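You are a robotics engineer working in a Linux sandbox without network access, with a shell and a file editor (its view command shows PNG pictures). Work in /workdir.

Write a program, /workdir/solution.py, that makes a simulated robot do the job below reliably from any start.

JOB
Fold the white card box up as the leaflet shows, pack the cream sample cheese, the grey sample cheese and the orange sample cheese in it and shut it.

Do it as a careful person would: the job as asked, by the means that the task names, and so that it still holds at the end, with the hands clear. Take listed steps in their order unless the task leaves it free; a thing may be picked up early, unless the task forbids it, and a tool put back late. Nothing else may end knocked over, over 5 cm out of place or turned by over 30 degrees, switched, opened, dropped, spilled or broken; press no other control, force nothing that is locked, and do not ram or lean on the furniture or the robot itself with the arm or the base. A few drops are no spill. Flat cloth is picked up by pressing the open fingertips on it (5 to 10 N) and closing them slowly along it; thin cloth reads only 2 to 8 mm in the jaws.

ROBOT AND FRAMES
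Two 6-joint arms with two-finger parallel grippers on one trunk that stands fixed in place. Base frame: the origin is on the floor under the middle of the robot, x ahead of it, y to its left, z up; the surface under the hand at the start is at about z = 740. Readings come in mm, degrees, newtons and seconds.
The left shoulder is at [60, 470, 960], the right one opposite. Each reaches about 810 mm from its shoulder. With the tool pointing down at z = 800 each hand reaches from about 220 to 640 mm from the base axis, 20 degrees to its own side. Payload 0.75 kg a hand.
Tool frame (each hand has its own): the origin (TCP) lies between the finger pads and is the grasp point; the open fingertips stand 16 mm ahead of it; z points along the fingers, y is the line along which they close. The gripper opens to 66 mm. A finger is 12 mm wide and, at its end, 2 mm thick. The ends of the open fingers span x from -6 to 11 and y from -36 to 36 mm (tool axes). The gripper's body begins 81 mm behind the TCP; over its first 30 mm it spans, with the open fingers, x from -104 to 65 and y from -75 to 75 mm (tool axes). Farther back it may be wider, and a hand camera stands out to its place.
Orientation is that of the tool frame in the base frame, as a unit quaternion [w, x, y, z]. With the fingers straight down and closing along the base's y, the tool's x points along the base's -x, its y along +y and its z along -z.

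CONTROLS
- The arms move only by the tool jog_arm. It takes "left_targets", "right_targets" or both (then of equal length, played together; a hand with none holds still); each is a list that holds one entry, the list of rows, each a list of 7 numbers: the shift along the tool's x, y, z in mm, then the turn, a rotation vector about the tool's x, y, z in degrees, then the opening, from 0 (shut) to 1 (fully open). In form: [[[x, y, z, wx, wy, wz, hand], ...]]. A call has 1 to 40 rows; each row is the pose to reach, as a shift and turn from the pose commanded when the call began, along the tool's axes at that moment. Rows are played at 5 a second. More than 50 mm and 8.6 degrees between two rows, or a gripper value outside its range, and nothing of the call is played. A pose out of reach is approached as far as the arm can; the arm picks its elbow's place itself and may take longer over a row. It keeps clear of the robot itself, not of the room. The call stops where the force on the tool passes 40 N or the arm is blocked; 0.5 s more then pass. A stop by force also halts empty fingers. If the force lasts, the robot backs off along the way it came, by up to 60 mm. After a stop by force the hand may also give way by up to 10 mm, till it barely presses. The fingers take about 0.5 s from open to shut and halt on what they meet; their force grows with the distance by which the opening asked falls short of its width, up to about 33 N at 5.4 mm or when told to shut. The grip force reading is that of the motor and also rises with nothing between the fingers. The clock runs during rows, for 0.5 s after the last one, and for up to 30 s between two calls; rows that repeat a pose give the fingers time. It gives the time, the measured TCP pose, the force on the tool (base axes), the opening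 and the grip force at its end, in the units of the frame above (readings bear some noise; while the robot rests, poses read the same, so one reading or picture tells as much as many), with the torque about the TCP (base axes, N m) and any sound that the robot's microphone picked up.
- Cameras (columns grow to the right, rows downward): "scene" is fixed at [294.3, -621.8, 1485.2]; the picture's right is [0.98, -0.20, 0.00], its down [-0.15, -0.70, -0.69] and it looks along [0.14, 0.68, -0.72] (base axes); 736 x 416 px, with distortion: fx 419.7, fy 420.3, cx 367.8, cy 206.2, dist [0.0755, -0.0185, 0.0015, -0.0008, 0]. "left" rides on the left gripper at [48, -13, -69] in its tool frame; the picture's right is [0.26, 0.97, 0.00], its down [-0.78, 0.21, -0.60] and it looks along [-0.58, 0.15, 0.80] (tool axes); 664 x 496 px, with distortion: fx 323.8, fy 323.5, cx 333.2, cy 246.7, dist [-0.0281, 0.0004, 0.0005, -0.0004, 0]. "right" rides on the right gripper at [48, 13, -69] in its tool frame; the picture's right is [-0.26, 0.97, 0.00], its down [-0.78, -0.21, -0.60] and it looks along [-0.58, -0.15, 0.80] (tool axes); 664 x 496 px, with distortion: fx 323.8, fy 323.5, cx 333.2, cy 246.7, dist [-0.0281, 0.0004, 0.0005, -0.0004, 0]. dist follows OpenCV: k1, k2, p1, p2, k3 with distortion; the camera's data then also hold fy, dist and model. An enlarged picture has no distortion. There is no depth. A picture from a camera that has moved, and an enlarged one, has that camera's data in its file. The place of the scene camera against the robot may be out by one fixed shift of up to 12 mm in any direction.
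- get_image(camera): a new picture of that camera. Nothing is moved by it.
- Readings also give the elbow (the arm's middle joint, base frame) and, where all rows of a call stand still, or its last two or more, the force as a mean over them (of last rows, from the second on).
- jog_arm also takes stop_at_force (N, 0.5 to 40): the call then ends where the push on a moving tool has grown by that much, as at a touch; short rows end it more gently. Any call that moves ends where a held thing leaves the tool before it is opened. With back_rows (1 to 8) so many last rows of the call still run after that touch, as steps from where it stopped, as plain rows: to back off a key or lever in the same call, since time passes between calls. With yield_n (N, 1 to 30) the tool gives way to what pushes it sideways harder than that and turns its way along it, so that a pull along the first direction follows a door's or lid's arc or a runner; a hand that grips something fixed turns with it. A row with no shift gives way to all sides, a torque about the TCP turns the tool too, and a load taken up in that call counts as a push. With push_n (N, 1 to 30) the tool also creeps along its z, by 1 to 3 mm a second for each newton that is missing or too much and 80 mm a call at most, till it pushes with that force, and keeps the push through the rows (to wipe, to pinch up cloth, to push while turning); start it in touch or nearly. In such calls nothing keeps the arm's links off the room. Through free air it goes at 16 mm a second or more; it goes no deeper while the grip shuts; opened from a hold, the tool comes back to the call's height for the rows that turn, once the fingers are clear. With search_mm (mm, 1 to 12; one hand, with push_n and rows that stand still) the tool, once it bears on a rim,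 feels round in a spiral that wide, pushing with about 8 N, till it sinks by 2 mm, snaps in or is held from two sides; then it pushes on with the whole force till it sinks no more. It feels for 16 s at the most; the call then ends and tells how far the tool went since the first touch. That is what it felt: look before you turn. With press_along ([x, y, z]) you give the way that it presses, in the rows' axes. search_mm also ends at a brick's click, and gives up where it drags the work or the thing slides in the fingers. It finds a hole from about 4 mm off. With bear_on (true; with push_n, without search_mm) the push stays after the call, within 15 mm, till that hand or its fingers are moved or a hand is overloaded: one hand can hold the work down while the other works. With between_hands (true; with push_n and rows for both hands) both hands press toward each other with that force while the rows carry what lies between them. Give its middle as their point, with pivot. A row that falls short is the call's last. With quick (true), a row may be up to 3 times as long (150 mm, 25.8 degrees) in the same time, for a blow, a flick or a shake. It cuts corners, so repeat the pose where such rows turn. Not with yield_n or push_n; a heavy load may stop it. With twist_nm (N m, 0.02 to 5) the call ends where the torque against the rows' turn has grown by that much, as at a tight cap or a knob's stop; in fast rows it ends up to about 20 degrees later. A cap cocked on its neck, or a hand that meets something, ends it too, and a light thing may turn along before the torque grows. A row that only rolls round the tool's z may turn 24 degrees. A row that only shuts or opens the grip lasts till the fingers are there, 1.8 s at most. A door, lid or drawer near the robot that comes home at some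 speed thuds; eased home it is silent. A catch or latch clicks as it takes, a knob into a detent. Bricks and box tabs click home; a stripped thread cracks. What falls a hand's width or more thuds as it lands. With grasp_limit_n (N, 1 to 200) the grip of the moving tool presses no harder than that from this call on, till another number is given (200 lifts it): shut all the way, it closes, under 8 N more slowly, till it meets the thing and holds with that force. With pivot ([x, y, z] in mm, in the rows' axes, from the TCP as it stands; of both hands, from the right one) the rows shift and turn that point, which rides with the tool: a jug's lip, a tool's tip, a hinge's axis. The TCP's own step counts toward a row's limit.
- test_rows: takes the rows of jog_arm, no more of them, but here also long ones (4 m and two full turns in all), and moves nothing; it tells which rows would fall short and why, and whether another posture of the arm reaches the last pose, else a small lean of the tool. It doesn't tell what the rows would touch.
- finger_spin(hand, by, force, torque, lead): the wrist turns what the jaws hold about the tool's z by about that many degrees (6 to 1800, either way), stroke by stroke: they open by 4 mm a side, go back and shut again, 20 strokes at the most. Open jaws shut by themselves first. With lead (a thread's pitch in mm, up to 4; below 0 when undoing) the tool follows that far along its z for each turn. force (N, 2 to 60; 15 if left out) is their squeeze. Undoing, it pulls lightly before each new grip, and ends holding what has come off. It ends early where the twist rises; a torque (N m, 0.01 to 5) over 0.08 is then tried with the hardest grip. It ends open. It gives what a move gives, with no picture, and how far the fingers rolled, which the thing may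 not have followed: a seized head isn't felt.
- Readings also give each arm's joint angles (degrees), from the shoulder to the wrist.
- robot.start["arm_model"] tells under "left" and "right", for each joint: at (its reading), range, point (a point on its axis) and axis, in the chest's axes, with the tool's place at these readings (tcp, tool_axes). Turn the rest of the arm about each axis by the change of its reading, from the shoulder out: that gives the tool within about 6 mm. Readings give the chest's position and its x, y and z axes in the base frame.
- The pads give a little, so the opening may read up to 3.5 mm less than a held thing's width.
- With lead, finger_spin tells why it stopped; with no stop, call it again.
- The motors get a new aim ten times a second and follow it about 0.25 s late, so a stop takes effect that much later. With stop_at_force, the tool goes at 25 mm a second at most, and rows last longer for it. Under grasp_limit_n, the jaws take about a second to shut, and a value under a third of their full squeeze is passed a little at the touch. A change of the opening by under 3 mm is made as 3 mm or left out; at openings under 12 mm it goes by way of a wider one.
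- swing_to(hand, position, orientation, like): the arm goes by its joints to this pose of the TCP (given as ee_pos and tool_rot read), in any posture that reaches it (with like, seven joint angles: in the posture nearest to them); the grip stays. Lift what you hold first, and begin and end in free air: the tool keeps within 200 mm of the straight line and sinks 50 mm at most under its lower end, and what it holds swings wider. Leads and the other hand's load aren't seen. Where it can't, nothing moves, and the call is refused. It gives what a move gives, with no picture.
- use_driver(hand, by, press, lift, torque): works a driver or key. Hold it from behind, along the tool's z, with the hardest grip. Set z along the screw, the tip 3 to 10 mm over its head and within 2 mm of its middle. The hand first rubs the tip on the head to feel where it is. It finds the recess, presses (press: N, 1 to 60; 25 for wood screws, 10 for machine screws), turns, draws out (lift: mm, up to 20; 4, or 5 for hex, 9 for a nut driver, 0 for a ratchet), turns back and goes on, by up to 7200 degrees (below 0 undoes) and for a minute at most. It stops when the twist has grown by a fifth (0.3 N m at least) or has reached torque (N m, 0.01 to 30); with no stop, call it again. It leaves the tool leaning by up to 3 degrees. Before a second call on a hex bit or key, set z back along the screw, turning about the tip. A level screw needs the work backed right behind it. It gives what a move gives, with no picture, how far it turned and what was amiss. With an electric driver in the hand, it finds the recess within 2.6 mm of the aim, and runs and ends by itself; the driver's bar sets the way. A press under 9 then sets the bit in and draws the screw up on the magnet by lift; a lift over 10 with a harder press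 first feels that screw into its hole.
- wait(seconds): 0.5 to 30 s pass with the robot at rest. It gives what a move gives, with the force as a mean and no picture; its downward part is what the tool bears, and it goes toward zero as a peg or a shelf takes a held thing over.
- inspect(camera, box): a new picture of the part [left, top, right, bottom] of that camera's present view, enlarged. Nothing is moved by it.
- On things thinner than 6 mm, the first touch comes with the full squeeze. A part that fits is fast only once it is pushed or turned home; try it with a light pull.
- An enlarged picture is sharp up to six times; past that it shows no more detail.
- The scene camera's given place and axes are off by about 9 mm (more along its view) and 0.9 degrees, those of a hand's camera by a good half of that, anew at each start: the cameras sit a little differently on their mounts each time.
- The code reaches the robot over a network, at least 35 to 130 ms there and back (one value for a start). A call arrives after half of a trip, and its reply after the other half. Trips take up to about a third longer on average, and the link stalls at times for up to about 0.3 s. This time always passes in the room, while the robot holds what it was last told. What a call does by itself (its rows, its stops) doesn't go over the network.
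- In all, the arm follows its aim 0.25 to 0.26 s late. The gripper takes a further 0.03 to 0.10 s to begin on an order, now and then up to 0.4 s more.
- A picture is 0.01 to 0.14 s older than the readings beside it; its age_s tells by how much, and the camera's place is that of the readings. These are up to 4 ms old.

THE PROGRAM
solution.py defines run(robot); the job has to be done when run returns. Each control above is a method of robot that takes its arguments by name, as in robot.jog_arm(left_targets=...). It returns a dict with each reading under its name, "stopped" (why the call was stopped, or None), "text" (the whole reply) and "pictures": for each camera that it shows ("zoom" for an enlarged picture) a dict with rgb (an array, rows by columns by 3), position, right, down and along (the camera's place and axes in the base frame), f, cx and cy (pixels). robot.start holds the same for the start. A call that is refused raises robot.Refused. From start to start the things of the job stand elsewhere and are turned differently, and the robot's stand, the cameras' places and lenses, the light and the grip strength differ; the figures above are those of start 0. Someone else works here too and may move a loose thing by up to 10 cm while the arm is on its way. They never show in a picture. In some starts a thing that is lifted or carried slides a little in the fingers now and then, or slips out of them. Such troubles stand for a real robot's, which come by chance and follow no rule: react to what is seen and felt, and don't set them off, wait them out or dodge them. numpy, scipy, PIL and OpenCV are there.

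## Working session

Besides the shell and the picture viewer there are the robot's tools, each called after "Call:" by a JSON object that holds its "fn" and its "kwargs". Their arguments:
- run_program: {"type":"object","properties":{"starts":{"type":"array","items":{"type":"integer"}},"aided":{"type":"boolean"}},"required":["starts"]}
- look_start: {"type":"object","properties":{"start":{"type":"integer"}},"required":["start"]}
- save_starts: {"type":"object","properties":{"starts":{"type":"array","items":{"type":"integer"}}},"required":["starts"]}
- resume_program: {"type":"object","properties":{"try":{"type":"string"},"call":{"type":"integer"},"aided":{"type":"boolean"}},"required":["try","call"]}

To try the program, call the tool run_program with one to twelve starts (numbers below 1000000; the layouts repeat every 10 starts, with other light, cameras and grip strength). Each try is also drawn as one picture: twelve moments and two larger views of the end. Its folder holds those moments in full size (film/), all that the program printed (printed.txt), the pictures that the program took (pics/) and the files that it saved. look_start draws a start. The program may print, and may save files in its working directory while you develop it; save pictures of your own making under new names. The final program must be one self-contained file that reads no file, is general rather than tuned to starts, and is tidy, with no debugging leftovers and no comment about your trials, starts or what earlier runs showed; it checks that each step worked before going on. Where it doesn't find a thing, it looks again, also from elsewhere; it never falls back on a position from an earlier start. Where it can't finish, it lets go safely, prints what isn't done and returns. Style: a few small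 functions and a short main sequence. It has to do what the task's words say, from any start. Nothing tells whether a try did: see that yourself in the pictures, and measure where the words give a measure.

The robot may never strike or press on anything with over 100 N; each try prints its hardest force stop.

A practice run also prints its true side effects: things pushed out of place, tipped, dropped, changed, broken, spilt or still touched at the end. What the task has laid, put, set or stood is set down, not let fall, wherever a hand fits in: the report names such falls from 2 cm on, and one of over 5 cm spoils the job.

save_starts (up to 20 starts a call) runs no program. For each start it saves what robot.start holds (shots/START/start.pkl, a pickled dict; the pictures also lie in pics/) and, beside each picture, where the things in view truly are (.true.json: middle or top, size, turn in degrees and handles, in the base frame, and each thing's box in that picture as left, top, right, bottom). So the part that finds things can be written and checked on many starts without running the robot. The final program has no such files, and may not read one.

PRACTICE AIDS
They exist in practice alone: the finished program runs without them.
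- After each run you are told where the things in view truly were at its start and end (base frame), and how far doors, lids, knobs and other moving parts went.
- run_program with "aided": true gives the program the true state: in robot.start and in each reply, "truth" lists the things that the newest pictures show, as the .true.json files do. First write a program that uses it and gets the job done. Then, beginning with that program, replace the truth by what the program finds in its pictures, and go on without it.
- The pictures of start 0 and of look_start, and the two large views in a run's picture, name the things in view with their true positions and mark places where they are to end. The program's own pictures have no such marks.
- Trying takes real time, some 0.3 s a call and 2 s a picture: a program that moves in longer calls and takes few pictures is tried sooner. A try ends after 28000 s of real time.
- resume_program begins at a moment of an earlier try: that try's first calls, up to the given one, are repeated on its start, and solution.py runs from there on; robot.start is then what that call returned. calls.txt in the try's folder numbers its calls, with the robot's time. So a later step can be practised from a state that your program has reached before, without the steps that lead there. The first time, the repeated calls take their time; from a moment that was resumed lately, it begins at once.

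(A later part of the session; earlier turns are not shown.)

View /workdir/runs/072_start200/film.png

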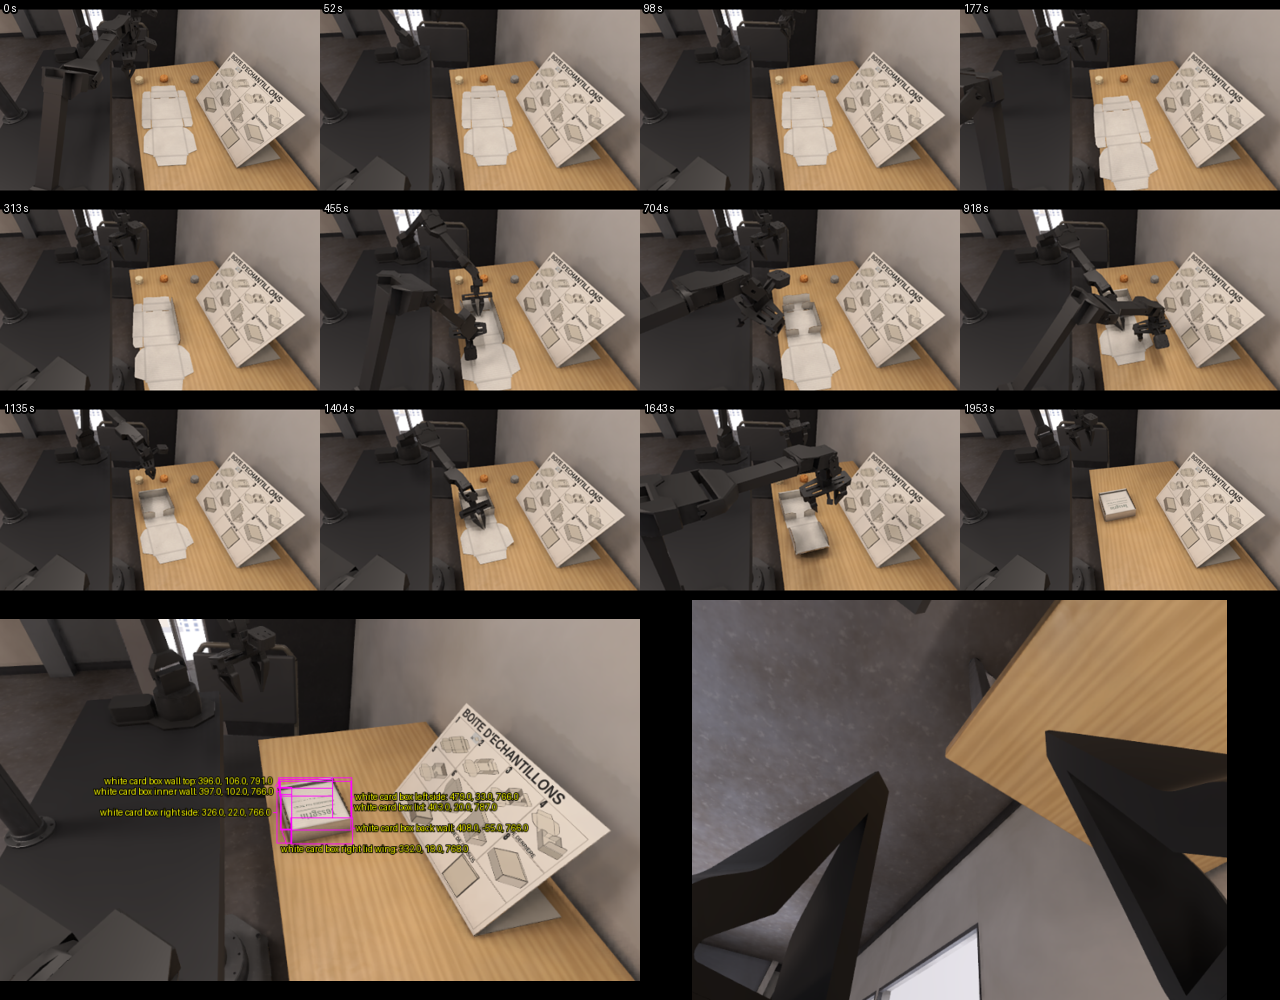

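```bash
cd /workdir; sed -n 1,520p solution.py
```

```text
"""Fold a pizza-style card box from its flat blank, pack three cheeses in it and shut it.

The box is modelled as hinged panels. Fitting that model to the pictures calibrates the cameras and arms, and then
tells after each step where the box lies and how its panels stand. One hand pins the card while the other folds it.
Lengths are in mm, angles in degrees, forces in N.
"""
import re
from contextlib import contextmanager, suppress
from functools import partial

import cv2
import numpy as np
from scipy.spatial.transform import Rotation

X, Y, Z = np.eye(3)
SIDES = ("left", "right")


class Failed(Exception):
    """A step could not be done."""


# ---------------------------------------------------------------- poses and arm kinematics

def unit(v):
    return np.asarray(v, float) / np.linalg.norm(v)


def unit_rows(v):
    return v / (np.linalg.norm(v, axis=-1, keepdims=True) + 1e-9)


def turn(axis, degrees, about=(0, 0, 0)):
    """4 x 4 turn about an axis through a point."""
    m = np.eye(4)
    k = np.array([[0, -axis[2], axis[1]], [axis[2], 0, -axis[0]], [-axis[1], axis[0], 0]])
    a = np.radians(degrees)
    m[:3, :3] += np.sin(a) * k + (1 - np.cos(a)) * k @ k
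    m[:3, 3] = about - m[:3, :3] @ about
    return m


def motion(shift, rotvec=(0, 0, 0)):
    """4 x 4 pose from a shift (mm) and a rotation vector (degrees)."""
    m = np.eye(4)
    m[:3, :3] = Rotation.from_rotvec(np.radians(rotvec)).as_matrix()
    m[:3, 3] = shift
    return m


def shift_and_turn(m):
    return np.r_[m[:3, 3], np.degrees(Rotation.from_matrix(m[:3, :3]).as_rotvec())]


def apply(m, points):
    return np.asarray(points, float) @ m[:3, :3].T + m[:3, 3]


SHOULDER = {"left": np.array([60., 470, 960]), "right": np.array([60., -470, 960])}
JOINT_SIGN = {"left": np.array([-1, 1, 1, -1, 1, -1]), "right": np.ones(6)}
UPPER_ARM, FOREARM, HAND = np.array([60., 0, 300]), 300.0, 199.7


def forward(side, q):
    """Tool pose at six joint angles."""
    q = q * JOINT_SIGN[side]
    return (motion(SHOULDER[side]) @ turn(Z, q[0]) @ turn(Y, q[1]) @ motion(UPPER_ARM)
            @ turn(Y, q[2] - 90) @ motion(FOREARM * X) @ turn(X, q[3]) @ turn(Y, q[4]) @ turn(X, q[5])
            @ motion(HAND * X) @ turn(Y, 90))


def inverse(side, pose):
    """Joint angles for a tool pose (elbow up, wrist bent down); None if it is out of reach."""
    w = pose[:3, 3] - HAND * pose[:3, 2] - SHOULDER[side]
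    flat, span, upper = np.hypot(w[0], w[1]), np.linalg.norm(w), np.linalg.norm(UPPER_ARM)
    if span > upper + FOREARM - 3:
        return None
    rise = np.arctan2(w[2], flat) + np.arccos((upper ** 2 + span ** 2 - FOREARM ** 2) / (2 * upper * span))
    dip = np.degrees(np.arctan2(upper * np.sin(rise) - w[2], flat - upper * np.cos(rise)))
    heading = np.degrees(np.arctan2(w[1], w[0]))
    shoulder = np.degrees(np.arctan2(UPPER_ARM[2], UPPER_ARM[0]) - rise)
    wrist = (turn(Z, heading) @ turn(Y, dip)).T[:3, :3] @ (pose @ turn(Y, -90))[:3, :3]
    q = np.r_[heading, shoulder, dip - shoulder + 90, Rotation.from_matrix(wrist).as_euler("XYX", degrees=True)]
    return q * JOINT_SIGN[side] if q[1] < 67 and q[4] < 123 and max(abs(q[3]), abs(q[5])) < 171 else None


def jacobian(side, q, tip=(0, 0, 0)):
    """Shift (mm) of a point of the tool and turn (radians) per radian of each joint, in base axes."""
    now, columns = forward(side, q), []
    for step in np.eye(6) * 0.01:
        then = forward(side, q + step)
        spin = Rotation.from_matrix(then[:3, :3] @ now[:3, :3].T).as_rotvec()
        columns.append(np.r_[apply(then, tip) - apply(now, tip), spin] / np.radians(0.01))
    return np.array(columns).T


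# ---------------------------------------------------------------- the box as hinged panels
# Box frame: origin in the middle of the floor panel, y toward the double front wall, z up.

def both_halves(half):
    return half + [(-x, y) for x, y in half[::-1]]


def panel_table():
    """name: (parent, point on the crease, axis that folds it inward, outline on the flat blank)."""
    table = {
        "floor": (None, None, None, both_halves([(76.5, 81.5), (76.5, -81.5)])),
        "front": ("floor", (0, 81.5, 0), X, both_halves([(78, 130.5), (78, 86.6), (76.5, 81.5)])),
        "rim": ("front", (0, 130.5, 0), X, both_halves([(74, 137.5), (74, 130.5)])),
        "inner": ("rim", (0, 137.5, 0), X, both_halves([(24.6, 184.6), (26.4, 187.6), (57.5, 187.6), (60, 184.6),
                                                        (70.7, 184.6), (74.3, 137.5)])),
        "back": ("floor", (0, -81.5, 0), -X, both_halves([(77, -81.5), (77, -130.5)])),
        "lid": ("back", (0, -130.5, 0), -X, both_halves([(73.2, -130.5), (73.2, -283.5)])),
        "flap": ("lid", (0, -283.5, 0), -X, both_halves([(67.7, -283.5), (56.1, -325.2)])),
    }
    for s in (1, -1):
        for name, parent, crease, axis, outline in (
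            ("side", "floor", (76.5, 0), -s * Y, [(76.5, 78.4), (126, 78.4), (126, -78.4), (76.5, -78.4)]),
            ("front ear", ("side", s), (0, 78.4), X,
             [(79.7, 78.4), (79.7, 138.5), (113.4, 138.5), (124, 118.4), (124, 78.4)]),
            ("back ear", ("side", s), (0, -78.4), -X,
             [(79.7, -78.4), (124, -78.4), (124, -114.4), (113.9, -134.7), (79.7, -134.7)]),
            ("wing", "lid", (71.7, 0), -s * Y, [(73.2, -136.9), (81, -138.4), (89.9, -144.2), (97.3, -153.3),
                                                (105.9, -166.8), (113.7, -182), (113.7, -261.4), (73.2, -277.4)]),
        ):
            table[name, s] = (parent, (s * crease[0], crease[1], 0), axis, [(s * x, y) for x, y in outline[::s]])
    return table


PANELS = panel_table()
FOLDS = list(PANELS)[1:]
HALF_CARD = 1.5
SLOTS = [[(a, 77.3), (a, 73.1), (b, 73.1), (b, 77.3)] for a, b in ((23.9, 60.8), (-60.8, -23.9))]


def box_pose(state):
    x, y, z, tip_x, tip_y, yaw = state["box"]
    return motion((x, y, z)) @ turn(Z, yaw) @ turn(X, tip_x) @ turn(Y, tip_y)


def panel_poses(folds, root=np.eye(4)):
    """Where each panel's part of the flat blank has gone, at these fold angles."""
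    poses = {"floor": root}
    for name, angle in zip(FOLDS, folds):
        parent, point, axis, _ = PANELS[name]
        poses[name] = poses[parent] @ turn(axis, angle, point)
    return poses


def outline_samples(step=4):
    """Points along all panel borders: place, outward normal, panel, and the panel across a crease (or -1)."""
    names, found = list(PANELS), []
    outlines = [(i, PANELS[name][3]) for i, name in enumerate(names)] + [(0, slot) for slot in SLOTS]
    for i, outline in outlines:
        for a, b in zip(np.array(outline), np.roll(outline, -1, 0)):
            length = np.linalg.norm(b - a)
            normal = np.array([a[1] - b[1], b[0] - a[0]]) / length
            count = int(length / step) if length > 6 else 0
            for t in (np.arange(count) + 0.5) / max(count, 1):
                p = a + t * (b - a)
                across = [j for j, name in enumerate(names) if j != i and cv2.pointPolygonTest(
                    np.float32(PANELS[name][3]), tuple(p + 0.5 * normal), False) > 0]
                found.append((*p, 0, *normal, 0, i, across[0] if across else -1))
    found = np.array(found)
    return found[:, :3], found[:, 3:6], found[:, 6].astype(int), found[:, 7].astype(int)


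def half_planes(outline):
    """A matrix that takes x, y, 1 to the distances outside each side of the outline's hull."""
    hull = cv2.convexHull(np.float32(outline))[:, 0]
    normals = unit_rows((np.roll(hull, -1, 0) - hull) @ [[0, -1], [1, 0]])
    return np.c_[normals, -(normals * hull).sum(1)].T


EDGE_POINT, EDGE_NORMAL, EDGE_PANEL, EDGE_ACROSS = outline_samples()
HULLS = [half_planes(outline) for *_, outline in PANELS.values()]


def on_panels(state, points, panels):
    """Base-frame places of points given on the flat blank."""
    poses = np.array(list(panel_poses(state["folds"], box_pose(state)).values()))[panels]
    return np.einsum("nij,nj->ni", poses[:, :3, :3], points) + poses[:, :3, 3]


def visible_edges(state, eye):
    """Border points that stand out as seen from eye: flat places, outward normals, panels, and which are lit."""
    poses = panel_poses(state["folds"], box_pose(state))
    eyes = np.array([apply(np.linalg.inv(m), eye) for m in poses.values()])
    facing = np.sign(eyes[:, 2])
    points = EDGE_POINT + np.outer(facing[EDGE_PANEL], HALF_CARD * Z)
    crease = EDGE_ACROSS >= 0
    points[crease] += EDGE_NORMAL[crease] * HALF_CARD * 0.7
    sight = unit_rows(eyes[EDGE_PANEL] - points)
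    light = facing * [m[2, 2] for m in poses.values()]
    ridge = (facing[EDGE_PANEL] < 0) & ((facing[EDGE_ACROSS] > 0) | (light[EDGE_PANEL] > light[EDGE_ACROSS] + 0.6))
    keep = (abs(sight[:, 2]) > 0.15) & (~crease | ridge)
    world = on_panels(state, points, EDGE_PANEL)
    for i, m in enumerate(poses.values()):
        local = (world - m[:3, 3]) @ m[:3, :3]
        behind = np.flatnonzero(keep & (local[:, 2] * facing[i] < 0) & (EDGE_PANEL != i) & (EDGE_ACROSS != i))
        local = local[behind]
        hit = local + (eyes[i] - local) * (local[:, 2] / (local[:, 2] - eyes[i, 2]))[:, None]
        keep[behind] = (hit[:, :2] @ HULLS[i][:2] + HULLS[i][2]).max(1) > 2
    return points[keep], EDGE_NORMAL[keep], EDGE_PANEL[keep], light[EDGE_PANEL[keep]] > 0.8


# ---------------------------------------------------------------- cameras and model fitting
# A state holds the box pose, the fold angles and the errors of the robot's own figures:
# per arm six joint offsets and a shoulder shift, per camera a shift, a turn and a focal error.

TABLE_Z = 740.0


def first_state():
    state = {"box": np.array([420, 0, TABLE_Z + HALF_CARD, 0, 0, 0]), "folds": np.zeros(len(FOLDS))}
    state.update({side + " arm": np.zeros(9) for side in SIDES})
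    state.update({name: np.zeros(7) for name in (*SIDES, "scene")})
    return state


def arm_error(state, side, q):
    """The motion that takes the tool from where it is read to where it is."""
    error = state[side + " arm"]
    return motion(error[6:]) @ forward(side, q + error[:6]) @ np.linalg.inv(forward(side, q))


class View:
    """One picture, with its camera and the edge images that the fits use."""

    def __init__(self, name, picture, q=None):
        self.name, self.q, self.lens, self.slopes = name, q, picture, {}
        self.pose = np.eye(4)
        self.pose[:3] = np.column_stack([picture[k] for k in ("right", "down", "along", "position")])
        self.rgb = picture["rgb"].astype(np.float32)
        self.white = np.log(self.rgb[..., 2] + 20)
        self.wood = np.log(self.rgb[..., 0] + 20) - self.white
        smooth = cv2.GaussianBlur(self.rgb, (0, 0), 1)
        dark = smooth.max(2) < (0.52 if q is None else 0.42) * np.percentile(smooth[..., 2], 95)
        dark = cv2.morphologyEx(dark.astype(np.uint8), cv2.MORPH_OPEN, np.ones((9, 9)))
        self.clear = np.zeros(dark.shape, np.float32)
        self.clear[4:-4, 4:-4] = 1 - cv2.dilate(dark, np.ones((9, 9)))[4:-4, 4:-4]

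    def camera(self, state):
        pose = self.pose @ motion(state[self.name][:3], state[self.name][3:6])
        return pose if self.q is None else arm_error(state, self.name, self.q) @ pose

    def project(self, state, points):
        p = apply(np.linalg.inv(self.camera(state)), points)
        x, y = (np.clip(p[..., i] / np.maximum(p[..., 2], 1), -2, 2) for i in (0, 1))
        k1, k2, p1, p2, k3 = self.lens.get("dist", np.zeros(5))
        r = np.minimum(x * x + y * y, 3)
        s = 1 + r * (k1 + r * (k2 + r * k3)) + state[self.name][6] / 100
        x, y = x * s + 2 * p1 * x * y + p2 * (r + 2 * x * x), y * s + p1 * (r + 2 * y * y) + 2 * p2 * x * y
        return np.stack([self.lens["cx"] + self.lens["f"] * x,
                         self.lens["cy"] + self.lens.get("fy", self.lens["f"]) * y], -1)

    def edges(self, state):
        """The model's visible border points, their panels, pixels and outward normals, and which are lit."""
        points, normals, panels, lit = visible_edges(state, self.camera(state)[:3, 3])
        at, out, along = (self.project(state, on_panels(state, p, panels))
                          for p in (points, points + normals, points + np.cross(Z, normals)))
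        across = unit_rows((along - at) @ [[0, 1], [-1, 0]])
        return points, panels, at, across * np.sign(((out - at) * across).sum(1))[:, None], lit

    def drop(self, image, blur, pixels, normals):
        """How steeply an image falls along the normals at these pixels."""
        if (image, blur) not in self.slopes:
            smooth = cv2.GaussianBlur(getattr(self, image), (0, 0), blur)
            self.slopes[image, blur] = np.dstack([cv2.Sobel(smooth, -1, *d) * self.clear * blur / 8
                                                  for d in ((1, 0), (0, 1))])
        return -(sample(self.slopes[image, blur], pixels) * normals).sum(-1)

    def match(self, state, reach):
        """For each border point the card edge within reach pixels: points, panels, pixels, normals, found."""
        points, panels, at, normals, _ = self.edges(state)
        steps = np.arange(-reach, reach + 0.01, 0.25)
        pixels = at[:, None] + steps[:, None] * normals[:, None]
        drop = self.drop("white", max(0.8, reach / 8), pixels, normals[:, None])
        best = (np.minimum(drop, 0.1 + 0.1 * drop) * (1 - 0.5 * (steps / reach) ** 2)).argmax(1)
        index = np.arange(len(at))
        found = (drop[index, best] > 0.03) & (best > 0) & (best < len(steps) - 1)
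        seen = sample(self.clear, at[:, None])[:, 0] > 0.9
        return [a[seen] for a in (points, panels, pixels[index, best] - 0.3 * normals, normals, found)]


def sample(image, pixels):
    """Values of an image at a grid of pixel places."""
    if not pixels.size:
        return np.zeros(pixels.shape[:2] + image.shape[2:])
    return cv2.remap(image, np.float32(pixels), None, cv2.INTER_LINEAR)


def fit(state, views, spread, prior=None, reaches=(14, 9, 6, 4, 2.5, 2.5)):
    """Fit the entries of the state that have a spread to the card's edges."""
    prior = prior or state
    free = [(key, i, s) for key, sd in spread.items() for i, s in enumerate(sd) if s > 0]

    def moved(change):
        new = {key: value.copy() for key, value in state.items()}
        for (key, i, _), d in zip(free, change):
            new[key][i] += d
        return new

    stiffness = np.diag([s ** -2.0 for _, _, s in free])
    for reach in reaches:
        blocks = []
        for view in views:
            *matches, found = view.match(state, reach)
            points, panels, pixels, normals = (a[found] for a in matches)
            world = on_panels(state, points, panels)

            def misfit(s, key=None):
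                at = view.project(s, on_panels(s, points, panels) if key in ("box", "folds") else world)
                return ((at - pixels) * normals).sum(1)

            now = misfit(state)
            blocks.append(np.column_stack([now] + [
                (misfit(moved(d), key) - now) / 0.01 if key.split()[0] in ("box", "folds", view.name) else 0 * now
                for d, (key, _, _) in zip(np.eye(len(free)) * 0.01, free)]))
        misfits, slopes = np.vstack(blocks)[:, 0], np.vstack(blocks)[:, 1:]
        pull = stiffness @ [prior[key][i] - state[key][i] for key, i, _ in free]
        change = np.zeros(len(free))
        for _ in range(6):
            weight = 0.25 / (1 + ((misfits + slopes @ change) / (reach / 4)) ** 2)
            information = slopes.T @ (slopes * weight[:, None]) + stiffness
            change = np.linalg.solve(information, pull - slopes.T @ (weight * misfits))
        state = moved(change)
    return state


def agreement(state, views):
    """Share of the model's border points in clear view that lie on an edge, and how many those are."""
    hits = np.concatenate([view.match(state, 2.5)[-1] for view in views])
    return hits.sum() / max(len(hits), 1), hits.sum()


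def outline_score(view, pixels, normals, blur):
    """How well each set of pixels follows a card edge against the wooden table."""
    white = view.drop("white", blur, pixels, normals)
    wood = -view.drop("wood", blur, pixels, normals)
    return np.clip(np.minimum(white, wood), 0, 0.06).sum(1)


def search_box(state, views, reach, swing):
    """Try places within reach mm and turns within swing degrees; gives the state that suits the pictures best."""
    steps = np.arange(-reach, reach + 1, 6.0)
    shifts = np.array([(x, y, 0) for x in steps for y in steps])
    best = (-1, None)
    for yaw in np.arange(-swing, swing + 1, 3):
        trial, score = dict(state, box=state["box"] + [0, 0, 0, 0, 0, yaw]), 0
        for view in views:
            points, panels, _, normals, _ = (a[::5] for a in view.edges(trial))
            pixels = view.project(trial, on_panels(trial, points, panels) + shifts[:, None])
            blur = 2.5 * view.lens["f"] / np.linalg.norm(view.pose[:3, 3] - state["box"][:3])
            score += outline_score(view, pixels, normals, np.clip(blur, 1.5, 5))
        if score.max() > best[0]:
            best = (score.max(), dict(trial, box=trial["box"] + np.r_[shifts[score.argmax()], 0, 0, 0]))
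    return best[1]


def search_wrist(state, view):
    """Coarse turn of a wrist that brings the model onto the blank in its camera's picture."""
    steps = np.arange(-48, 49, 3.0)
    shifts = np.array([(x, y) for x in steps for y in steps])
    best = (-1, None)
    for roll in range(-6, 7, 2):
        trial = dict(state, **{view.name: state[view.name] + [0, 0, 0, 0, 0, roll, 0]})
        _, _, at, normals, _ = view.edges(trial)
        score = outline_score(view, at[::2] + shifts[:, None], normals[::2], 3)
        if score.max() > best[0]:
            x, y = np.degrees(shifts[score.argmax()] / view.lens["f"]) * 0.85
            best = (score.max(), dict(state, **{view.name: trial[view.name] + [0, 0, 0, y, -x, 0, 0]}))
    return best[1]


# ---------------------------------------------------------------- moving the hands

FULL_OPENING = 66.0
STICTION = np.array([0.25, 0.9, 0.55, 0.25, 0.27, 0.5])  # degrees by which each joint trails its aim
SAG = np.array([0, 1.25, 0.35, 0, 0.2, 0])  # degrees by which each joint hangs below its aim
STIFFNESS = np.array([60, 290, 250, 20, 40, 12])  # N m per radian


class Aim:
    """A tool pose given by where a point of the tool goes, with an opening and a force to exert there."""

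    def __init__(self, point, pointing, closing, tip=(3, 0, 16), opening=None, push=(0, 0, 0)):
        z = unit(pointing)
        y = unit(closing - z * (z @ closing))
        self.pose = np.eye(4)
        self.pose[:3, :3] = np.column_stack([np.cross(y, z), y, z])
        self.pose[:3, 3] = point - self.pose[:3, :3] @ tip
        self.tip, self.opening, self.push = tip, opening, push


def between(a, b, t):
    """The pose at a share t of the way from a to b."""
    step = shift_and_turn(np.linalg.inv(a) @ b) * t
    return a @ motion(step[:3], step[3:])


class Hand:
    """One arm: where it was last aimed, and which way its joints' friction is loaded."""

    def __init__(self, side):
        self.side = side
        self.command = None
        self.row = np.r_[np.zeros(6), FULL_OPENING, np.zeros(6)]  # joint angles, opening, joint preload
        self.lag = np.zeros(6)

    def restart(self, command, q):
        self.command, self.row, self.lag = command, np.r_[q, self.row[6], np.zeros(6)], np.zeros(6)


class Rig:
    """The robot, with what it has learned about itself and the box."""

    def __init__(self, robot):
        self.robot, self.reading = robot, robot.start
        self.state = first_state()
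        self.hands = {side: Hand(side) for side in SIDES}

    def joints(self, side):
        return np.delete(self.reading[side + "_joint angles"], 2)

    def read_pose(self, side):
        w, x, y, z = self.reading[side + "_tool_rot"]
        return motion(self.reading[side + "_ee_pos"], Rotation.from_quat([x, y, z, w]).as_rotvec(degrees=True))

    def pose(self, side):
        """Where the tool truly is."""
        return arm_error(self.state, side, self.joints(side)) @ self.read_pose(side)

    def goal(self, side):
        """Where the tool is meant to be."""
        error = self.state[side + " arm"]
        return motion(error[6:]) @ forward(side, self.hands[side].row[:6] + error[:6])

    def solve(self, side, pose):
        """Joint readings at which the tool is truly at this pose, or None."""
        error = self.state[side + " arm"]
        q = inverse(side, motion(-error[6:]) @ pose)
        return None if q is None else q - error[:6]

    def reach(self, side, aim):
        """An aim's pose and joint readings; at the edge of its reach the hand leans a little about its tip."""
        tip = apply(aim.pose, aim.tip)
        for lean in np.arange(0, 5, 0.5):
            pose = turn(unit(np.cross(Z, SHOULDER[side] - tip)), lean, tip) @ aim.pose
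            if self.solve(side, pose) is not None:
                return pose, self.solve(side, pose)
        raise Failed(f"the {side} hand cannot reach {tip.round()}")

    def swing(self, side, q):
        """Go to a posture by the joints; after this the commanded pose is known exactly."""
        pose = forward(side, q - SAG)
        x, y, z, w = Rotation.from_matrix(pose[:3, :3]).as_quat()
        self.hands[side].restart(pose, q)
        self.reading = self.robot.swing_to(hand=side, position=pose[:3, 3].tolist(), orientation=[w, x, y, z],
                                           like=np.insert(q, 2, 0).tolist())

    def plan(self, side, aims, speed):
        """Rows of joint angles, opening and joint preload, in one list per aim."""
        row, pose, legs = self.hands[side].row, self.goal(side), []
        for aim in aims:
            target, q = self.reach(side, aim)
            torque = jacobian(side, q, aim.tip)[:3].T @ aim.push / 1000
            end = np.r_[q, row[6] if aim.opening is None else aim.opening, np.degrees(torque / STIFFNESS)]
            step = shift_and_turn(np.linalg.inv(pose) @ target)
            count = int(1 + max(np.linalg.norm(step[:3]) * 5 / speed,
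                                max(np.linalg.norm(step[3:]) / 6.5, abs(q - row[:6]).max() / 10) / max(speed / 200, 1)))
            leg = np.linspace(row, end, count + 1)
            for i in range(1, count):
                straight = self.solve(side, between(pose, target, i / count))
                leg[i, :6] = np.nan if straight is None else straight
            if not abs(np.diff(leg[:, :6], axis=0)).max() < 25:
                leg = np.linspace(row, end, 2 * count + 1)
            legs.append(leg)
            row, pose = end, target
        return legs

    def move(self, speed=200, options=None, **paths):
        """Take one or both hands through their aims, in step with each other."""
        legs = {side: self.plan(side, path, speed) for side, path in paths.items()}
        tracks = {side: [self.hands[side].row] for side in legs}
        for i in range(max(map(len, legs.values()))):
            count = max(len(leg[i]) - 1 for leg in legs.values() if i < len(leg))
            for side, track in tracks.items():
                leg = legs[side][i] if i < len(legs[side]) else np.array([track[-1]] * 2)
                at = np.arange(1, count + 1) / count * (len(leg) - 1)
                track += list(np.array([np.interp(at, range(len(leg)), column) for column in leg.T]).T)
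        self.play({side: self.commands(side, track[1:]) for side, track in tracks.items()}, **(options or {}))
        for side in paths:
            free = self.goal(side)[2, 3] > TABLE_Z + 70 and not self.hands[side].row[7:].any()
            if free and np.linalg.norm((self.pose(side) - self.goal(side))[:3, 3]) > 24:
                raise Failed(f"the {side} hand is off its course")

    def commands(self, side, track):
        """Commanded poses that lead each joint by its friction, sag and preload, so that it follows the track."""
        hand, commands = self.hands[side], []
        for row in track:
            hand.lag = np.clip(hand.lag + (row[:6] - hand.row[:6]) * 2, -STICTION, STICTION)
            hand.row = row
            commands.append((forward(side, row[:6] + row[7:] + hand.lag - SAG), row[6] / FULL_OPENING))
        return commands

    def play(self, aims, laden=False, **options):
        """Send commanded poses in calls of 40 rows; card may slip out of a loose grip, but a load may not."""
        aims = self.in_short_rows(aims)
        rows, done = {}, 40
        for side, poses in aims.items():
            back = np.linalg.inv(self.hands[side].command)
            rows[side + "_targets"] = [[[*shift_and_turn(back @ pose).tolist(), float(np.clip(opening, 0, 1))]
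                                        for pose, opening in poses[:done]]]
            self.hands[side].command = poses[:done][-1][0]
        self.reading = self.robot.jog_arm(**rows, **options)
        stop = self.reading["stopped"]
        if stop and "left the tool" in stop and not laden:
            done = min([done, *map(int, re.findall(r"row (\d+)", stop))])
            for side in aims:
```

```bash
cd /workdir; sed -n 520,1000p solution.py
```

```text
            for side in aims:
                self.hands[side].command = forward(side, self.joints(side) - SAG)
        elif stop or "out of reach" in self.reading["text"]:
            raise Failed(f"the arm was stopped: {stop or 'out of reach'}")
        if len(poses) > done:
            self.play({side: poses[done:] for side, poses in aims.items()}, laden, **options)

    def rise(self, side):
        """Ease off, let go, lift a hand straight up, and learn its commanded pose anew."""
        with suppress(self.robot.Refused):
            self.swing(side, self.joints(side))
        wider = 30 if self.reading[side + "_finger_force"] > 8 else 8
        now, opening = self.pose(side), min(self.reading[side + "_gripper_width"] + wider, FULL_OPENING)
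        homeward = unit(SHOULDER[side] - now[:3, 3])
        lifts = [motion(h * Z + (h > 70) * 20 * homeward) @ now for h in (0, 0, 0, 30, 60, 120)]
        track = [np.r_[q, opening, np.zeros(6)] for q in (self.solve(side, pose) for pose in lifts) if q is not None]
        if track and now[2, 3] < TABLE_Z + 200:
            self.play({side: self.commands(side, track)})
        self.swing(side, self.hands[side].row[:6])

    def in_short_rows(self, aims):
        """Split rows that are longer than a call allows."""
        short, last = {side: [] for side in aims}, {side: self.hands[side].command for side in aims}
        for row in zip(*aims.values()):
            steps = [shift_and_turn(np.linalg.inv(last[side]) @ pose) for side, (pose, _) in zip(aims, row)]
            count = int(1 + max(max(np.linalg.norm(s[:3]) / 48, np.linalg.norm(s[3:]) / 8.3) for s in steps))
            for side, (pose, opening) in zip(aims, row):
                short[side] += [(between(last[side], pose, (i + 1) / count), opening) for i in range(count)]
                last[side] = pose
        return short

    def view(self, name, part=None):
        """A new picture of a camera, or an enlarged part of it."""
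        if part is None:
            picture = self.robot.get_image(camera=name)["pictures"][name]
        else:
            picture = self.robot.inspect(camera=name, box=part)["pictures"]["zoom"]
        return View(name, picture, self.joints(name) if name in SIDES else None)

    def scene_view(self, middle, radius):
        """The scene camera's enlarged picture of what lies within radius mm of a point."""
        whole = View("scene", self.robot.start["pictures"]["scene"])
        ring = [middle + radius * np.array([np.cos(a), np.sin(a), 0]) for a in np.arange(0, 6.3, 0.5)]
        pixels, size = whole.project(self.state, np.array(ring)), whole.rgb.shape[1::-1]
        low, high = np.clip(pixels.min(0), 0, np.subtract(size, 20)), np.clip(pixels.max(0), 20, size)
        return self.view("scene", [int(v) for v in (*low, *high)])


def let_go(rig):
    """Open both hands and lift them clear of the table; the one that pins the card goes last."""
    for side in sorted(SIDES, key=lambda side: -apply(rig.pose(side), 16 * Z)[2]):
        for _ in range(3):
            with suppress(Failed, rig.robot.Refused):
                rig.rise(side)
                break


@contextmanager
def one_try(rig):
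    """Whatever goes wrong in here ends with the hands clear, ready for another try."""
    try:
        yield
    except (Failed, rig.robot.Refused) as why:
        print("Hitch:", why)
        let_go(rig)


# ---------------------------------------------------------------- finding the box, calibrating on it

OUTWARD = {"left": 1, "right": -1}
BOX_LOOSE = [30, 30, 0, 0, 0, 10]
ARM_SPREAD = [1.5, 1.5, 1.5, 2.5, 2, 2.5, 1.5, 1.5, 1.5]
CAMERA_SPREAD = [6, 6, 6, 0.6, 0.6, 0.6, 0.4]


def box_middle(state):
    return apply(box_pose(state), (0, -60, 20))


def leaning(side, point, lean=0.0, sway=0.0, roll=0.0):
    """Fingertips at point, leaning away from the shoulder, swayed sideways and rolled about the fingers."""
    away = np.subtract(point, SHOULDER[side])
    m = turn(Z, np.degrees(np.arctan2(away[1], away[0]))) @ turn(Y, -lean) @ turn(X, sway) @ turn(Z, -roll)
    return Aim(np.asarray(point, float), -m[:3, 2], m[:3, 1])


def rest_pose(side, outward=40):
    """Beside the table, turned outward by so many degrees."""
    return leaning(side, SHOULDER[side] + apply(turn(Z, OUTWARD[side] * outward), (230, 0, 30)))


def overview(rig, middle, radius):
    """The scene camera's picture of the table, with the arm on that camera's side turned out of its sight."""
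    side = "left" if rig.robot.start["pictures"]["scene"]["position"][1] > 0 else "right"
    rig.move(300, **{side: [rest_pose(side, outward) for outward in (40, 75, 110)]})
    view = rig.scene_view(middle, radius)
    rig.move(300, **{side: [rest_pose(side, outward) for outward in (75, 40)]})
    return view


def watch_pose(side, point, height=260, swerve=0):
    """Above and short of a point on the table, or swerved round it, with the hand's camera looking at it."""
    toward = (SHOULDER[side] - point) * (1, 1, 0)
    short = min(175, np.linalg.norm(toward) - 150)
    for angle in np.linspace(swerve, 0, 5):
        back = apply(turn(Z, -OUTWARD[side] * angle), short * unit(toward))
        place = np.r_[(point + back)[:2], TABLE_Z + height]
        aim = leaning(side, place, short / 5 - 21, 0, OUTWARD[side] * angle * 1.45)
        if inverse(side, motion(-20 * unit(toward)) @ aim.pose) is not None:
            break
    aim.opening = FULL_OPENING
    return aim


def survey_poses(rig, side):
    """Varied postures from which the wrist camera sees the blank."""
    s, poses = OUTWARD[side], []
    for x, y, height, lean, sway, roll in ((-60, 60, 170, 15, 0, 0), (-40, 60, 100, 10, 20, 60),
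                                           (-80, 40, 130, 35, -20, 70), (-20, 80, 90, 5, -20, 0),
                                           (-60, 40, 110, 35, 15, -40), (0, 90, 150, 10, -10, -70),
                                           (-90, 60, 90, 0, 20, -50)):
        point = np.array([rig.state["box"][0] + x, rig.state["box"][1] - 50 + s * (y + 30), TABLE_Z + height])
        for _ in range(30):
            pose = leaning(side, point, lean, s * sway, -s * roll)
            if inverse(side, motion(15 * unit(point - SHOULDER[side])) @ pose.pose) is not None:
                poses.append(pose)
                break
            point = point + 10 * unit((SHOULDER[side] - point) * [1, 1, 0])
    return poses


def find_blank(rig, camera):
    """Search the table for the flat blank, first with this camera."""
    rig.state, reach = first_state(), 180
    for side in SIDES:
        rig.swing(side, inverse(side, rest_pose(side).pose))
    if camera in SIDES:
        rig.move(**{camera: [watch_pose(camera, box_middle(rig.state), 330)]})
        rig.state, reach = search_box(rig.state, [rig.view(camera)], reach, 45), 60
        rig.move(**{camera: [rest_pose(camera)]})
    views = [overview(rig, rig.state["box"][:3], 520)]
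    rig.state = fit(search_box(rig.state, views, reach, reach // 4), views,
                    {"box": BOX_LOOSE, "scene": CAMERA_SPREAD}, reaches=(6, 4, 2.5, 2.5))


def calibrate(rig, camera):
    """Fit the errors of cameras and arms to the outline of the flat blank."""
    def check(views):
        if min(agreement(rig.state, [view])[0] for view in views) < 0.5:
            raise Failed("the blank was not found, or was moved meanwhile")

    find_blank(rig, camera)
    prior, middle = dict(first_state(), box=rig.state["box"]), apply(box_pose(rig.state), (0, -70, 0))
    views, spread = [overview(rig, middle, 260)], {"box": BOX_LOOSE, "scene": CAMERA_SPREAD}
    for side in SIDES:
        spread.update({side: CAMERA_SPREAD, side + " arm": ARM_SPREAD})
        for i, pose in enumerate(survey_poses(rig, side)):
            rig.move(**{side: [pose]})
            views.append(rig.view(side))
            if i == 0:
                rig.state = fit(search_wrist(rig.state, views[-1]), views[-1:], {side: [30, 30, 30, 5, 5, 5]})
            rig.state = fit(rig.state, views, spread, prior, reaches=(14, 7, 4, 2.5))
            check(views)
        rig.move(**{side: [rest_pose(side)]})
    check([overview(rig, middle, 260)])


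# ---------------------------------------------------------------- keeping track of the box

WRIST_PLAY = [1, 1, 1, 0.4, 0.4, 0.4]
DOUBT = 35.0  # evidence that a fold needs to be believed at an unexpected angle


def fold(state, name):
    return state["folds"][FOLDS.index(name)]


def with_folds(state, angles):
    return dict(state, folds=np.array([angles.get(name, now) for name, now in zip(FOLDS, state["folds"])], float))


def evidence(state, views):
    """Border points of the model that lie on an edge, less those that do not; shaded card may be the darker side."""
    total = 0.0
    for view in views:
        _, _, at, normals, lit = view.edges(state)
        steps = np.arange(-2, 2.1, 1)
        drop = view.drop("white", 1, at[:, None] + steps[:, None] * normals[:, None], normals[:, None])
        strength = np.clip(np.where(lit[:, None], drop, abs(drop)) / 0.04, 0, 1) * (1 - 0.08 * steps ** 2)
        total += (strength.max(1, initial=0) - 0.45) @ sample(view.clear, at[:, None])[:, 0]
    return total


def scan_folds(state, views, names):
    """Try all angles of these panels, one panel after the other, and take those that suit the pictures far better."""
    for name in names:
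        best = max((with_folds(state, {name: angle}) for angle in range(0, 103, 3)), key=lambda s: evidence(s, views))
        if evidence(best, views) > evidence(state, views) + DOUBT:
            state = best
    return state


def fit_box(state, views, prior, reaches):
    """Refine the box, its folds and the play of the wrists, starting from a state."""
    spread = {"box": BOX_LOOSE, "folds": [3] * len(FOLDS), "left": WRIST_PLAY, "right": WRIST_PLAY}
    return fit(state, views, spread, dict(prior, box=state["box"], folds=state["folds"]), reaches)


def find_box(state, views, expected, reach):
    """The state that suits the pictures best, with the box within reach mm of where it was."""
    guesses = [fit_box(search_box(guess, views, reach, reach // 12 * 3), views, state, (8, 5, 3, 2.5))
               for guess in (with_folds(state, expected), state)[:1 + bool(expected)]]
    best = max(guesses, key=lambda s: evidence(s, views))
    return fit_box(scan_folds(best, views, expected), views, state, (4, 2.5))


def update_box(rig, views, expected):
    """Fit the box's place and the folds expected to change, searching ever wider; tells whether that worked."""
    results = []
    for reach in (0, 36, 132):
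        results.append(find_box(rig.state, views, expected, reach))
        if agreement(results[-1], views)[0] > 0.76:
            break
    best = max(results, key=lambda s: evidence(s, views))
    share, count = agreement(best, views)
    if share < 0.54 or count < 60:
        return False
    rig.state = with_folds(dict(rig.state, box=best["box"]), {name: fold(best, name) for name in expected})
    return True


def glance(rig):
    """Look from where the hands are, and make sure that the box is still where they are aimed."""
    before = rig.state["box"]
    update_box(rig, [rig.scene_view(box_middle(rig.state), 300), rig.view("left"), rig.view("right")], {})
    if np.any(abs(rig.state["box"] - before) > (10, 10, 1, 1, 1, 6)):
        raise Failed("the box has moved")


def survey(rig, expected=None):
    """Stand back and find the box and its folds, above all those of the panels just worked on; gives the views."""
    for aside, height, radius in ((0, 260, 300), (0, 300, 420), (60, 330, 420), (-60, 330, 420)):
        with one_try(rig):
            views = []
            for swerve in (60, 0):
                rig.move(**{side: [watch_pose(side, apply(box_pose(rig.state), (aside, y, 0)), height, swerve)]
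                            for side, y in (("left", 40), ("right", -120))})
                views += [rig.view(side) for side in SIDES]
            views.insert(0, overview(rig, box_middle(rig.state), radius))
            for side in SIDES:
                rig.swing(side, rig.hands[side].row[:6])
            if update_box(rig, views, expected or {}):
                return views
    raise Failed("the box is not to be seen")


# ---------------------------------------------------------------- holding and folding card

HOLD_FORCE = 16.0
SLIDE_FORCE = 10.0
TABLE_FRICTION = 0.3
SLIDE_SLIP = 1.12  # the fingers go this much farther than the card that they slide


class Stance:
    """A hand's attitude in a frame: fingers along -z, jaws along x, leaning toward +y by lean degrees."""

    def __init__(self, frame, lean=0.0, facing=1):
        self.frame, self.lean, self.facing = frame, lean, facing

    def aim(self, x, z, finger, opening, roll=0.0, y=0.0, push=(0, 0, 0), grip=None):
        """The outer (1) or inner (-1) fingertip at x, y, z; a roll above 0 raises the outer one."""
        axes = self.frame[:3, :3]
        hand = axes @ (turn(Y, -roll) @ turn(X, self.lean))[:3, :3]
        corner = 2.5 + 8 * np.clip(-self.facing * self.lean / 5, -1, 1)
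        return Aim(apply(self.frame, (x, y, z)), -hand[:, 2], self.facing * hand[:, 0],
                   (corner, self.facing * finger * (opening / 2 + 1), 16), opening if grip is None else grip,
                   axes @ push)

    def span(self, inner, outer, push=(0, 0)):
        """Both fingertips at given x, z."""
        x, z = np.subtract(outer, inner)
        return self.aim(*inner, -1, np.hypot(x, z) - 2, np.degrees(np.arctan2(z, x)), 0, (push[0], 0, push[1]))


def crease_frame(state, name):
    """Frame on a panel's crease where that lies on the table: x along the unfolded panel, z up."""
    _, point, axis, _ = PANELS[name]
    frame = motion(point)
    frame[:3, :3] = np.column_stack([np.cross(Z, axis), -axis, Z])
    return box_pose(state) @ frame


def on_arc(angle, radius, behind=0.0):
    """Place in a crease frame of a point behind the outer face of a panel at this angle."""
    a = np.radians(angle)
    return radius * np.cos(a) + behind * np.sin(a), radius * np.sin(a) - behind * np.cos(a)


def pressing(side, point, force=0.0, drag=(0, 0, 0)):
    """Nearly shut fingertips on a point, pressing down; the hand leans as far as its reach needs."""
    reach = np.linalg.norm((point - SHOULDER[side])[:2])
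    axes = leaning(side, point, np.interp(reach, (590, 690), (15, 45))).pose[:3, :3]
    return Aim(point, axes[:, 2], axes[:, 1], (10.5, 0, 16), 8, np.add(drag, (0, 0, -force)))


def slide_box(rig, goal, spots):
    """Press both hands on the card and slide it over the table to goal (x, y, yaw), sideways first."""
    start, force = rig.state["box"], SLIDE_FORCE
    change = np.r_[goal[:2], start[2:5], goal[2]] - start

    def at(side, part, height=0.0):
        box = start + SLIDE_SLIP * change * [part ** 2, part * (2 - part), 0, 0, 0, part ** 2]
        return apply(box_pose({"box": box}), (*spots[side], HALF_CARD + height))

    def dragging(side, part):
        way = unit(at(side, part + 0.2) - at(side, part))
        digging = way @ unit(at(side, part) - SHOULDER[side])
        return pressing(side, at(side, part), force * (1 - 0.35 * digging), TABLE_FRICTION * force * way)

    rig.move(**{side: [pressing(side, at(side, 0, h)) for h in (90, 15)] for side in SIDES})
    glance(rig)
    rig.move(50, **{side: [pressing(side, at(side, 0), f) for f in (0, force / 2, force)] for side in SIDES})
    rig.move(70, **{side: [dragging(side, part) for part in np.linspace(0, 1, 7)] for side in SIDES})
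    rig.move(70, **{side: [pressing(side, at(side, 1, h), f)
                           for h, f in ((0, force), (0, force / 2), (0, 0), (15, 0), (90, 0))] for side in SIDES})
    rig.state["box"] = start + change


def drag_box(rig, goal):
    """Take the box by its locked front wall and draw it over the table to goal (x, y, yaw)."""
    def aim(box, height, opening):
        return Stance(crease_frame(dict(rig.state, box=box), "front"), -18).aim(-3.5, height, 0, opening)

    start = rig.state["box"]
    end = np.r_[goal[:2], start[2:5], goal[2]]
    rig.move(options={"grasp_limit_n": 12}, left=[aim(start, height, 28) for height in (130, 68)])
    glance(rig)
    rig.move(60, left=[aim(start, 30, 28)] + [aim(start, 30, 0)] * 6)
    rig.move(60, left=[aim(start + (end - start) * part, 30, 0) for part in np.linspace(0, 1, 6)])
    rig.move(80, left=[aim(end, height, 26) for height in (30, 30, 30, 70, 130)])
    rig.state["box"] = end


class Hold:
    """One hand that pins the card to the table while the other works."""

    def __init__(self, rig, side, spot, lean=35, facing=1, force=HOLD_FORCE, run_in=0, roll=0):
        self.rig, self.side, self.force, self.run_in, self.roll = rig, side, force, run_in, roll
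        self.stance = Stance(box_pose(rig.state) @ motion((*spot, HALF_CARD)), -OUTWARD[side] * lean, facing)

    def aim(self, height=0.0, share=1.0, drag=(0, 0, 0), short=0.0):
        aim = self.stance.aim(0, height, -np.sign(self.roll), 8, self.roll, OUTWARD[self.side] * short)
        aim.push = np.add(drag, (0, 0, -self.force * share))
        return aim

    def above(self):
        return self.aim(100, 0, short=50 + self.run_in)

    def __enter__(self):
        self.rig.move(**{self.side: [self.above(), self.aim(10, 0, short=self.run_in)]})
        glance(self.rig)
        self.rig.move(50, **{self.side: [self.aim(8, 0)] + [self.aim(0, share) for share in (0, 0.5, 1)]})
        return self

    def __exit__(self, failure, *_):
        if failure is None:
            ease_off = [self.aim(0, 0.5), self.aim(0, 0), self.aim(8, 0), self.aim(10, 0, short=self.run_in)]
            self.rig.move(150, **{self.side: ease_off + [self.above()]})

    def against(self, speed, side, aims):
        """Move the other hand, and take up the sideways push that it gives."""
        self.rig.move(speed, **{side: aims, self.side: [self.aim(drag=aim.push * [-0.7, -0.7, 0]) for aim in aims]})


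def pry_up(hold, side, stance, length, y, force, roll=24):
    """Pin the card beside a crease with one finger, and lift the panel's edge with the other till it stays up."""
    def aim(turned, width, z=HALF_CARD, press=0.0, shove=0.0, grip=None):
        return stance.aim(pin, z + max(turned, 0) / 20, -1, width, turned, y, shove * inward - press * Z, grip)

    def span(turned):
        return -pin * np.cos(np.radians(turned)) + np.sqrt(length ** 2 - (pin * np.sin(np.radians(turned))) ** 2)

    rig, pin = hold.rig, max(length - 62, -16)
    inward = unit((apply(np.linalg.inv(stance.frame), hold.stance.frame[:3, 3]) - (length, y, 0)) * (1, 1, 0))
    rig.move(**{side: [aim(0, FULL_OPENING, 70)]})
    for level in (-2.3, -2.3, -3, -1.7, -3, -2.3):
        rig.move(options={"grasp_limit_n": 14}, **{side: [aim(level, FULL_OPENING, 14)]})
        rig.move(40, **{side: [aim(level, FULL_OPENING, press=share * force) for share in (0, 0.5, 1)]})
        hold.against(40, side, [aim(level - i / 20, span(0), press=force, shove=2 * i, grip=0) for i in (1, 2, 3)])
        hold.against(60, side, [aim(turned, span(turned), press=force * np.interp(turned, (22, 33), (1, 0.6)),
                                    shove=np.interp(turned, (12, 30), (7, 3)), grip=0)
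                                for turned in np.arange(1, roll, 3.2)])
        width = rig.reading[side + "_gripper_width"]
        held = width > length * 0.6 and rig.reading[side + "_finger_force"] > 4
        hold.against(80, side, [aim(roll, span(roll), press=force / 2, grip=0), aim(roll, span(roll) + 4),
                                aim(roll, span(roll) + 4, 14), aim(roll / 2, FULL_OPENING, 45)])
        if held:
            return
    raise Failed("the edge of a panel could not be lifted")


def crease_push(angle, radius, stiffness):
    """The force in a crease frame that holds a panel at this angle."""
    force = stiffness * np.radians(6 + 0.45 * angle) * 1000 / radius
    return -force * np.sin(np.radians(angle)), 0, force * np.cos(np.radians(angle))


class Sweep:
    """A fingertip that gets under the lifted edge of a panel and carries it round its crease."""

    def __init__(self, rig, side, stance, length, y, start, rolls=(-12, -12), stiffness=0.24, knuckle=0.0):
        self.rig, self.side, self.stance, self.length, self.y = rig, side, stance, length, y
        self.start, self.rolls, self.stiffness, self.knuckle = start, rolls, stiffness, knuckle

    def aim(self, angle, clear=0.0):
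        roll = np.interp(angle, (self.start, 50), self.rolls)
        ramp = np.radians(min(5 - roll, 90 - angle))
        overlap = np.interp(angle, (self.start, 60), (self.length * np.sin(np.radians(self.start)) - 1.5, 13))
        edge = np.add(on_arc(0.42 * angle, self.knuckle), on_arc(angle, self.length - self.knuckle, HALF_CARD + clear))
        x, z = edge - (overlap * np.sin(ramp) + np.interp(angle, (self.start, 70), (4, 0)), overlap * np.cos(ramp))
        return self.stance.aim(x, z, 1, np.interp(angle, (40, 100, 125), (62, 26, 13)), roll, self.y,
                               crease_push(angle, self.length - 8, self.stiffness * (clear == 0)))

    def beyond(self, height, short=10.0, press=0.0):
        return self.stance.aim(self.length + short, height, 1, 62, self.rolls[0], self.y, (0, 0, -press))

    def carry(self, hold, top):
        self.rig.move(options={"grasp_limit_n": 200}, **{self.side: [self.beyond(60), self.beyond(20)]})
        self.rig.move(50, **{self.side: [self.beyond(1), self.beyond(1, press=2), self.beyond(1, -2, 2)]})
        hold.against(70, self.side, [self.aim(angle) for angle in np.linspace(self.start, top, 2 + top // 11)])

    def leave(self, top):
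        back = [self.aim(angle, 6) for angle in np.linspace(top - 10, top / 2, 5)]
        self.rig.move(120, **{self.side: back + [self.stance.aim(self.length + 5, 85, 1, 26, self.rolls[1], self.y)]})


def fold_ear(hold, side, s, end, pinch):
    """Swing an ear in with one finger and pinch it toward its wall, so that it springs back to a right angle."""
    frame = box_pose(hold.rig.state) @ motion((s * 76.5, end * 78.4, 0), (0, 0, 90 - 90 * s))
    stance = Stance(frame, -s * end * 42, s)

    def aim(inner, along, z, outer, push=(0, 0)):
        return stance.aim(inner, z, -1, outer - inner, 0, s * end * along, (push[0], s * end * push[1], 0))

    hold.rig.move(**{side: [aim(33, 50, 75, 41), aim(33, 50, 17, 41)]})
    hold.against(80, side, [aim(20, 50, 18, 38), aim(-5, 45, 20, 34, (-0.8, -0.4)), aim(-25, 30, 23, 32, (-0.7, -1.2)),
                            aim(-35, 9, 25, 28, (0, -2)), aim(-33, -12, 24, 14, (1, -2.2)),
                            aim(-23, -25, 22, 3, (0, -1.7))])
    hold.against(60, side, [aim(1 - pinch, -31, 22, 1, (-1, -0.5))] * 4)
    hold.against(80, side, [aim(-23, -25, 22, 1.5, (-1, -1)), aim(-29, -16, 28, 1.5, (-0.7, -1))])
    hold.against(80, side, [aim(-29, -12, 55, 2), aim(-30, 20, 85, 10)])


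def on_roll(wall, curl, radius):
    """Place in the front crease's frame of a point on the inner wall's outer face."""
    return np.sum([on_arc(wall, 49), on_arc(wall + min(curl - 15, 90), 7), on_arc(wall + curl, radius, HALF_CARD)], 0)


def lift_hook(hold, hook):
    """Take the hook between the fingers and lift the front wall off the table with it."""
    stance = Stance(crease_frame(hold.rig.state, "front"), -22, 1)

    def aim(wall, opening, height=26, lift=0.0):
        x, z = np.add(on_arc(wall, 49), on_arc(hook + wall / 2, height))
        return stance.aim(x + 1, z, 0, opening, hook - 90 + wall / 2, 0, (0, 0, lift))

    hold.rig.move(left=[aim(0, 56, 90), aim(0, 56)])
    hold.rig.move(left=[aim(0, 0)] * 3)
    hold.against(60, "left", [aim(wall, 0, lift=4) for wall in (5, 15, 27, 40)])
    hold.rig.robot.wait(seconds=4)
    hold.against(80, "left", [aim(28, 0), aim(20, 0), aim(18, 50), aim(14, 50, 80)])


def behind_front(frame, angle, clear=(0, 0)):
    """The outer finger high behind the front wall at this angle, so that the hook can pass under the inner one."""
    x, z = on_arc(angle, np.interp(angle, (30, 60), (39, 45)), HALF_CARD)
    push = np.add(crease_push(angle, 40, 0.24 * min(1, 65 / angle)), (0, 0, -2 * (angle > 60))) * (not any(clear))
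    roll = np.interp(angle, (20, 45), (-55, -49))
    return Stance(frame).aim(x + clear[0], max(z, 6) + clear[1], 1, FULL_OPENING, roll, 0, push)
```

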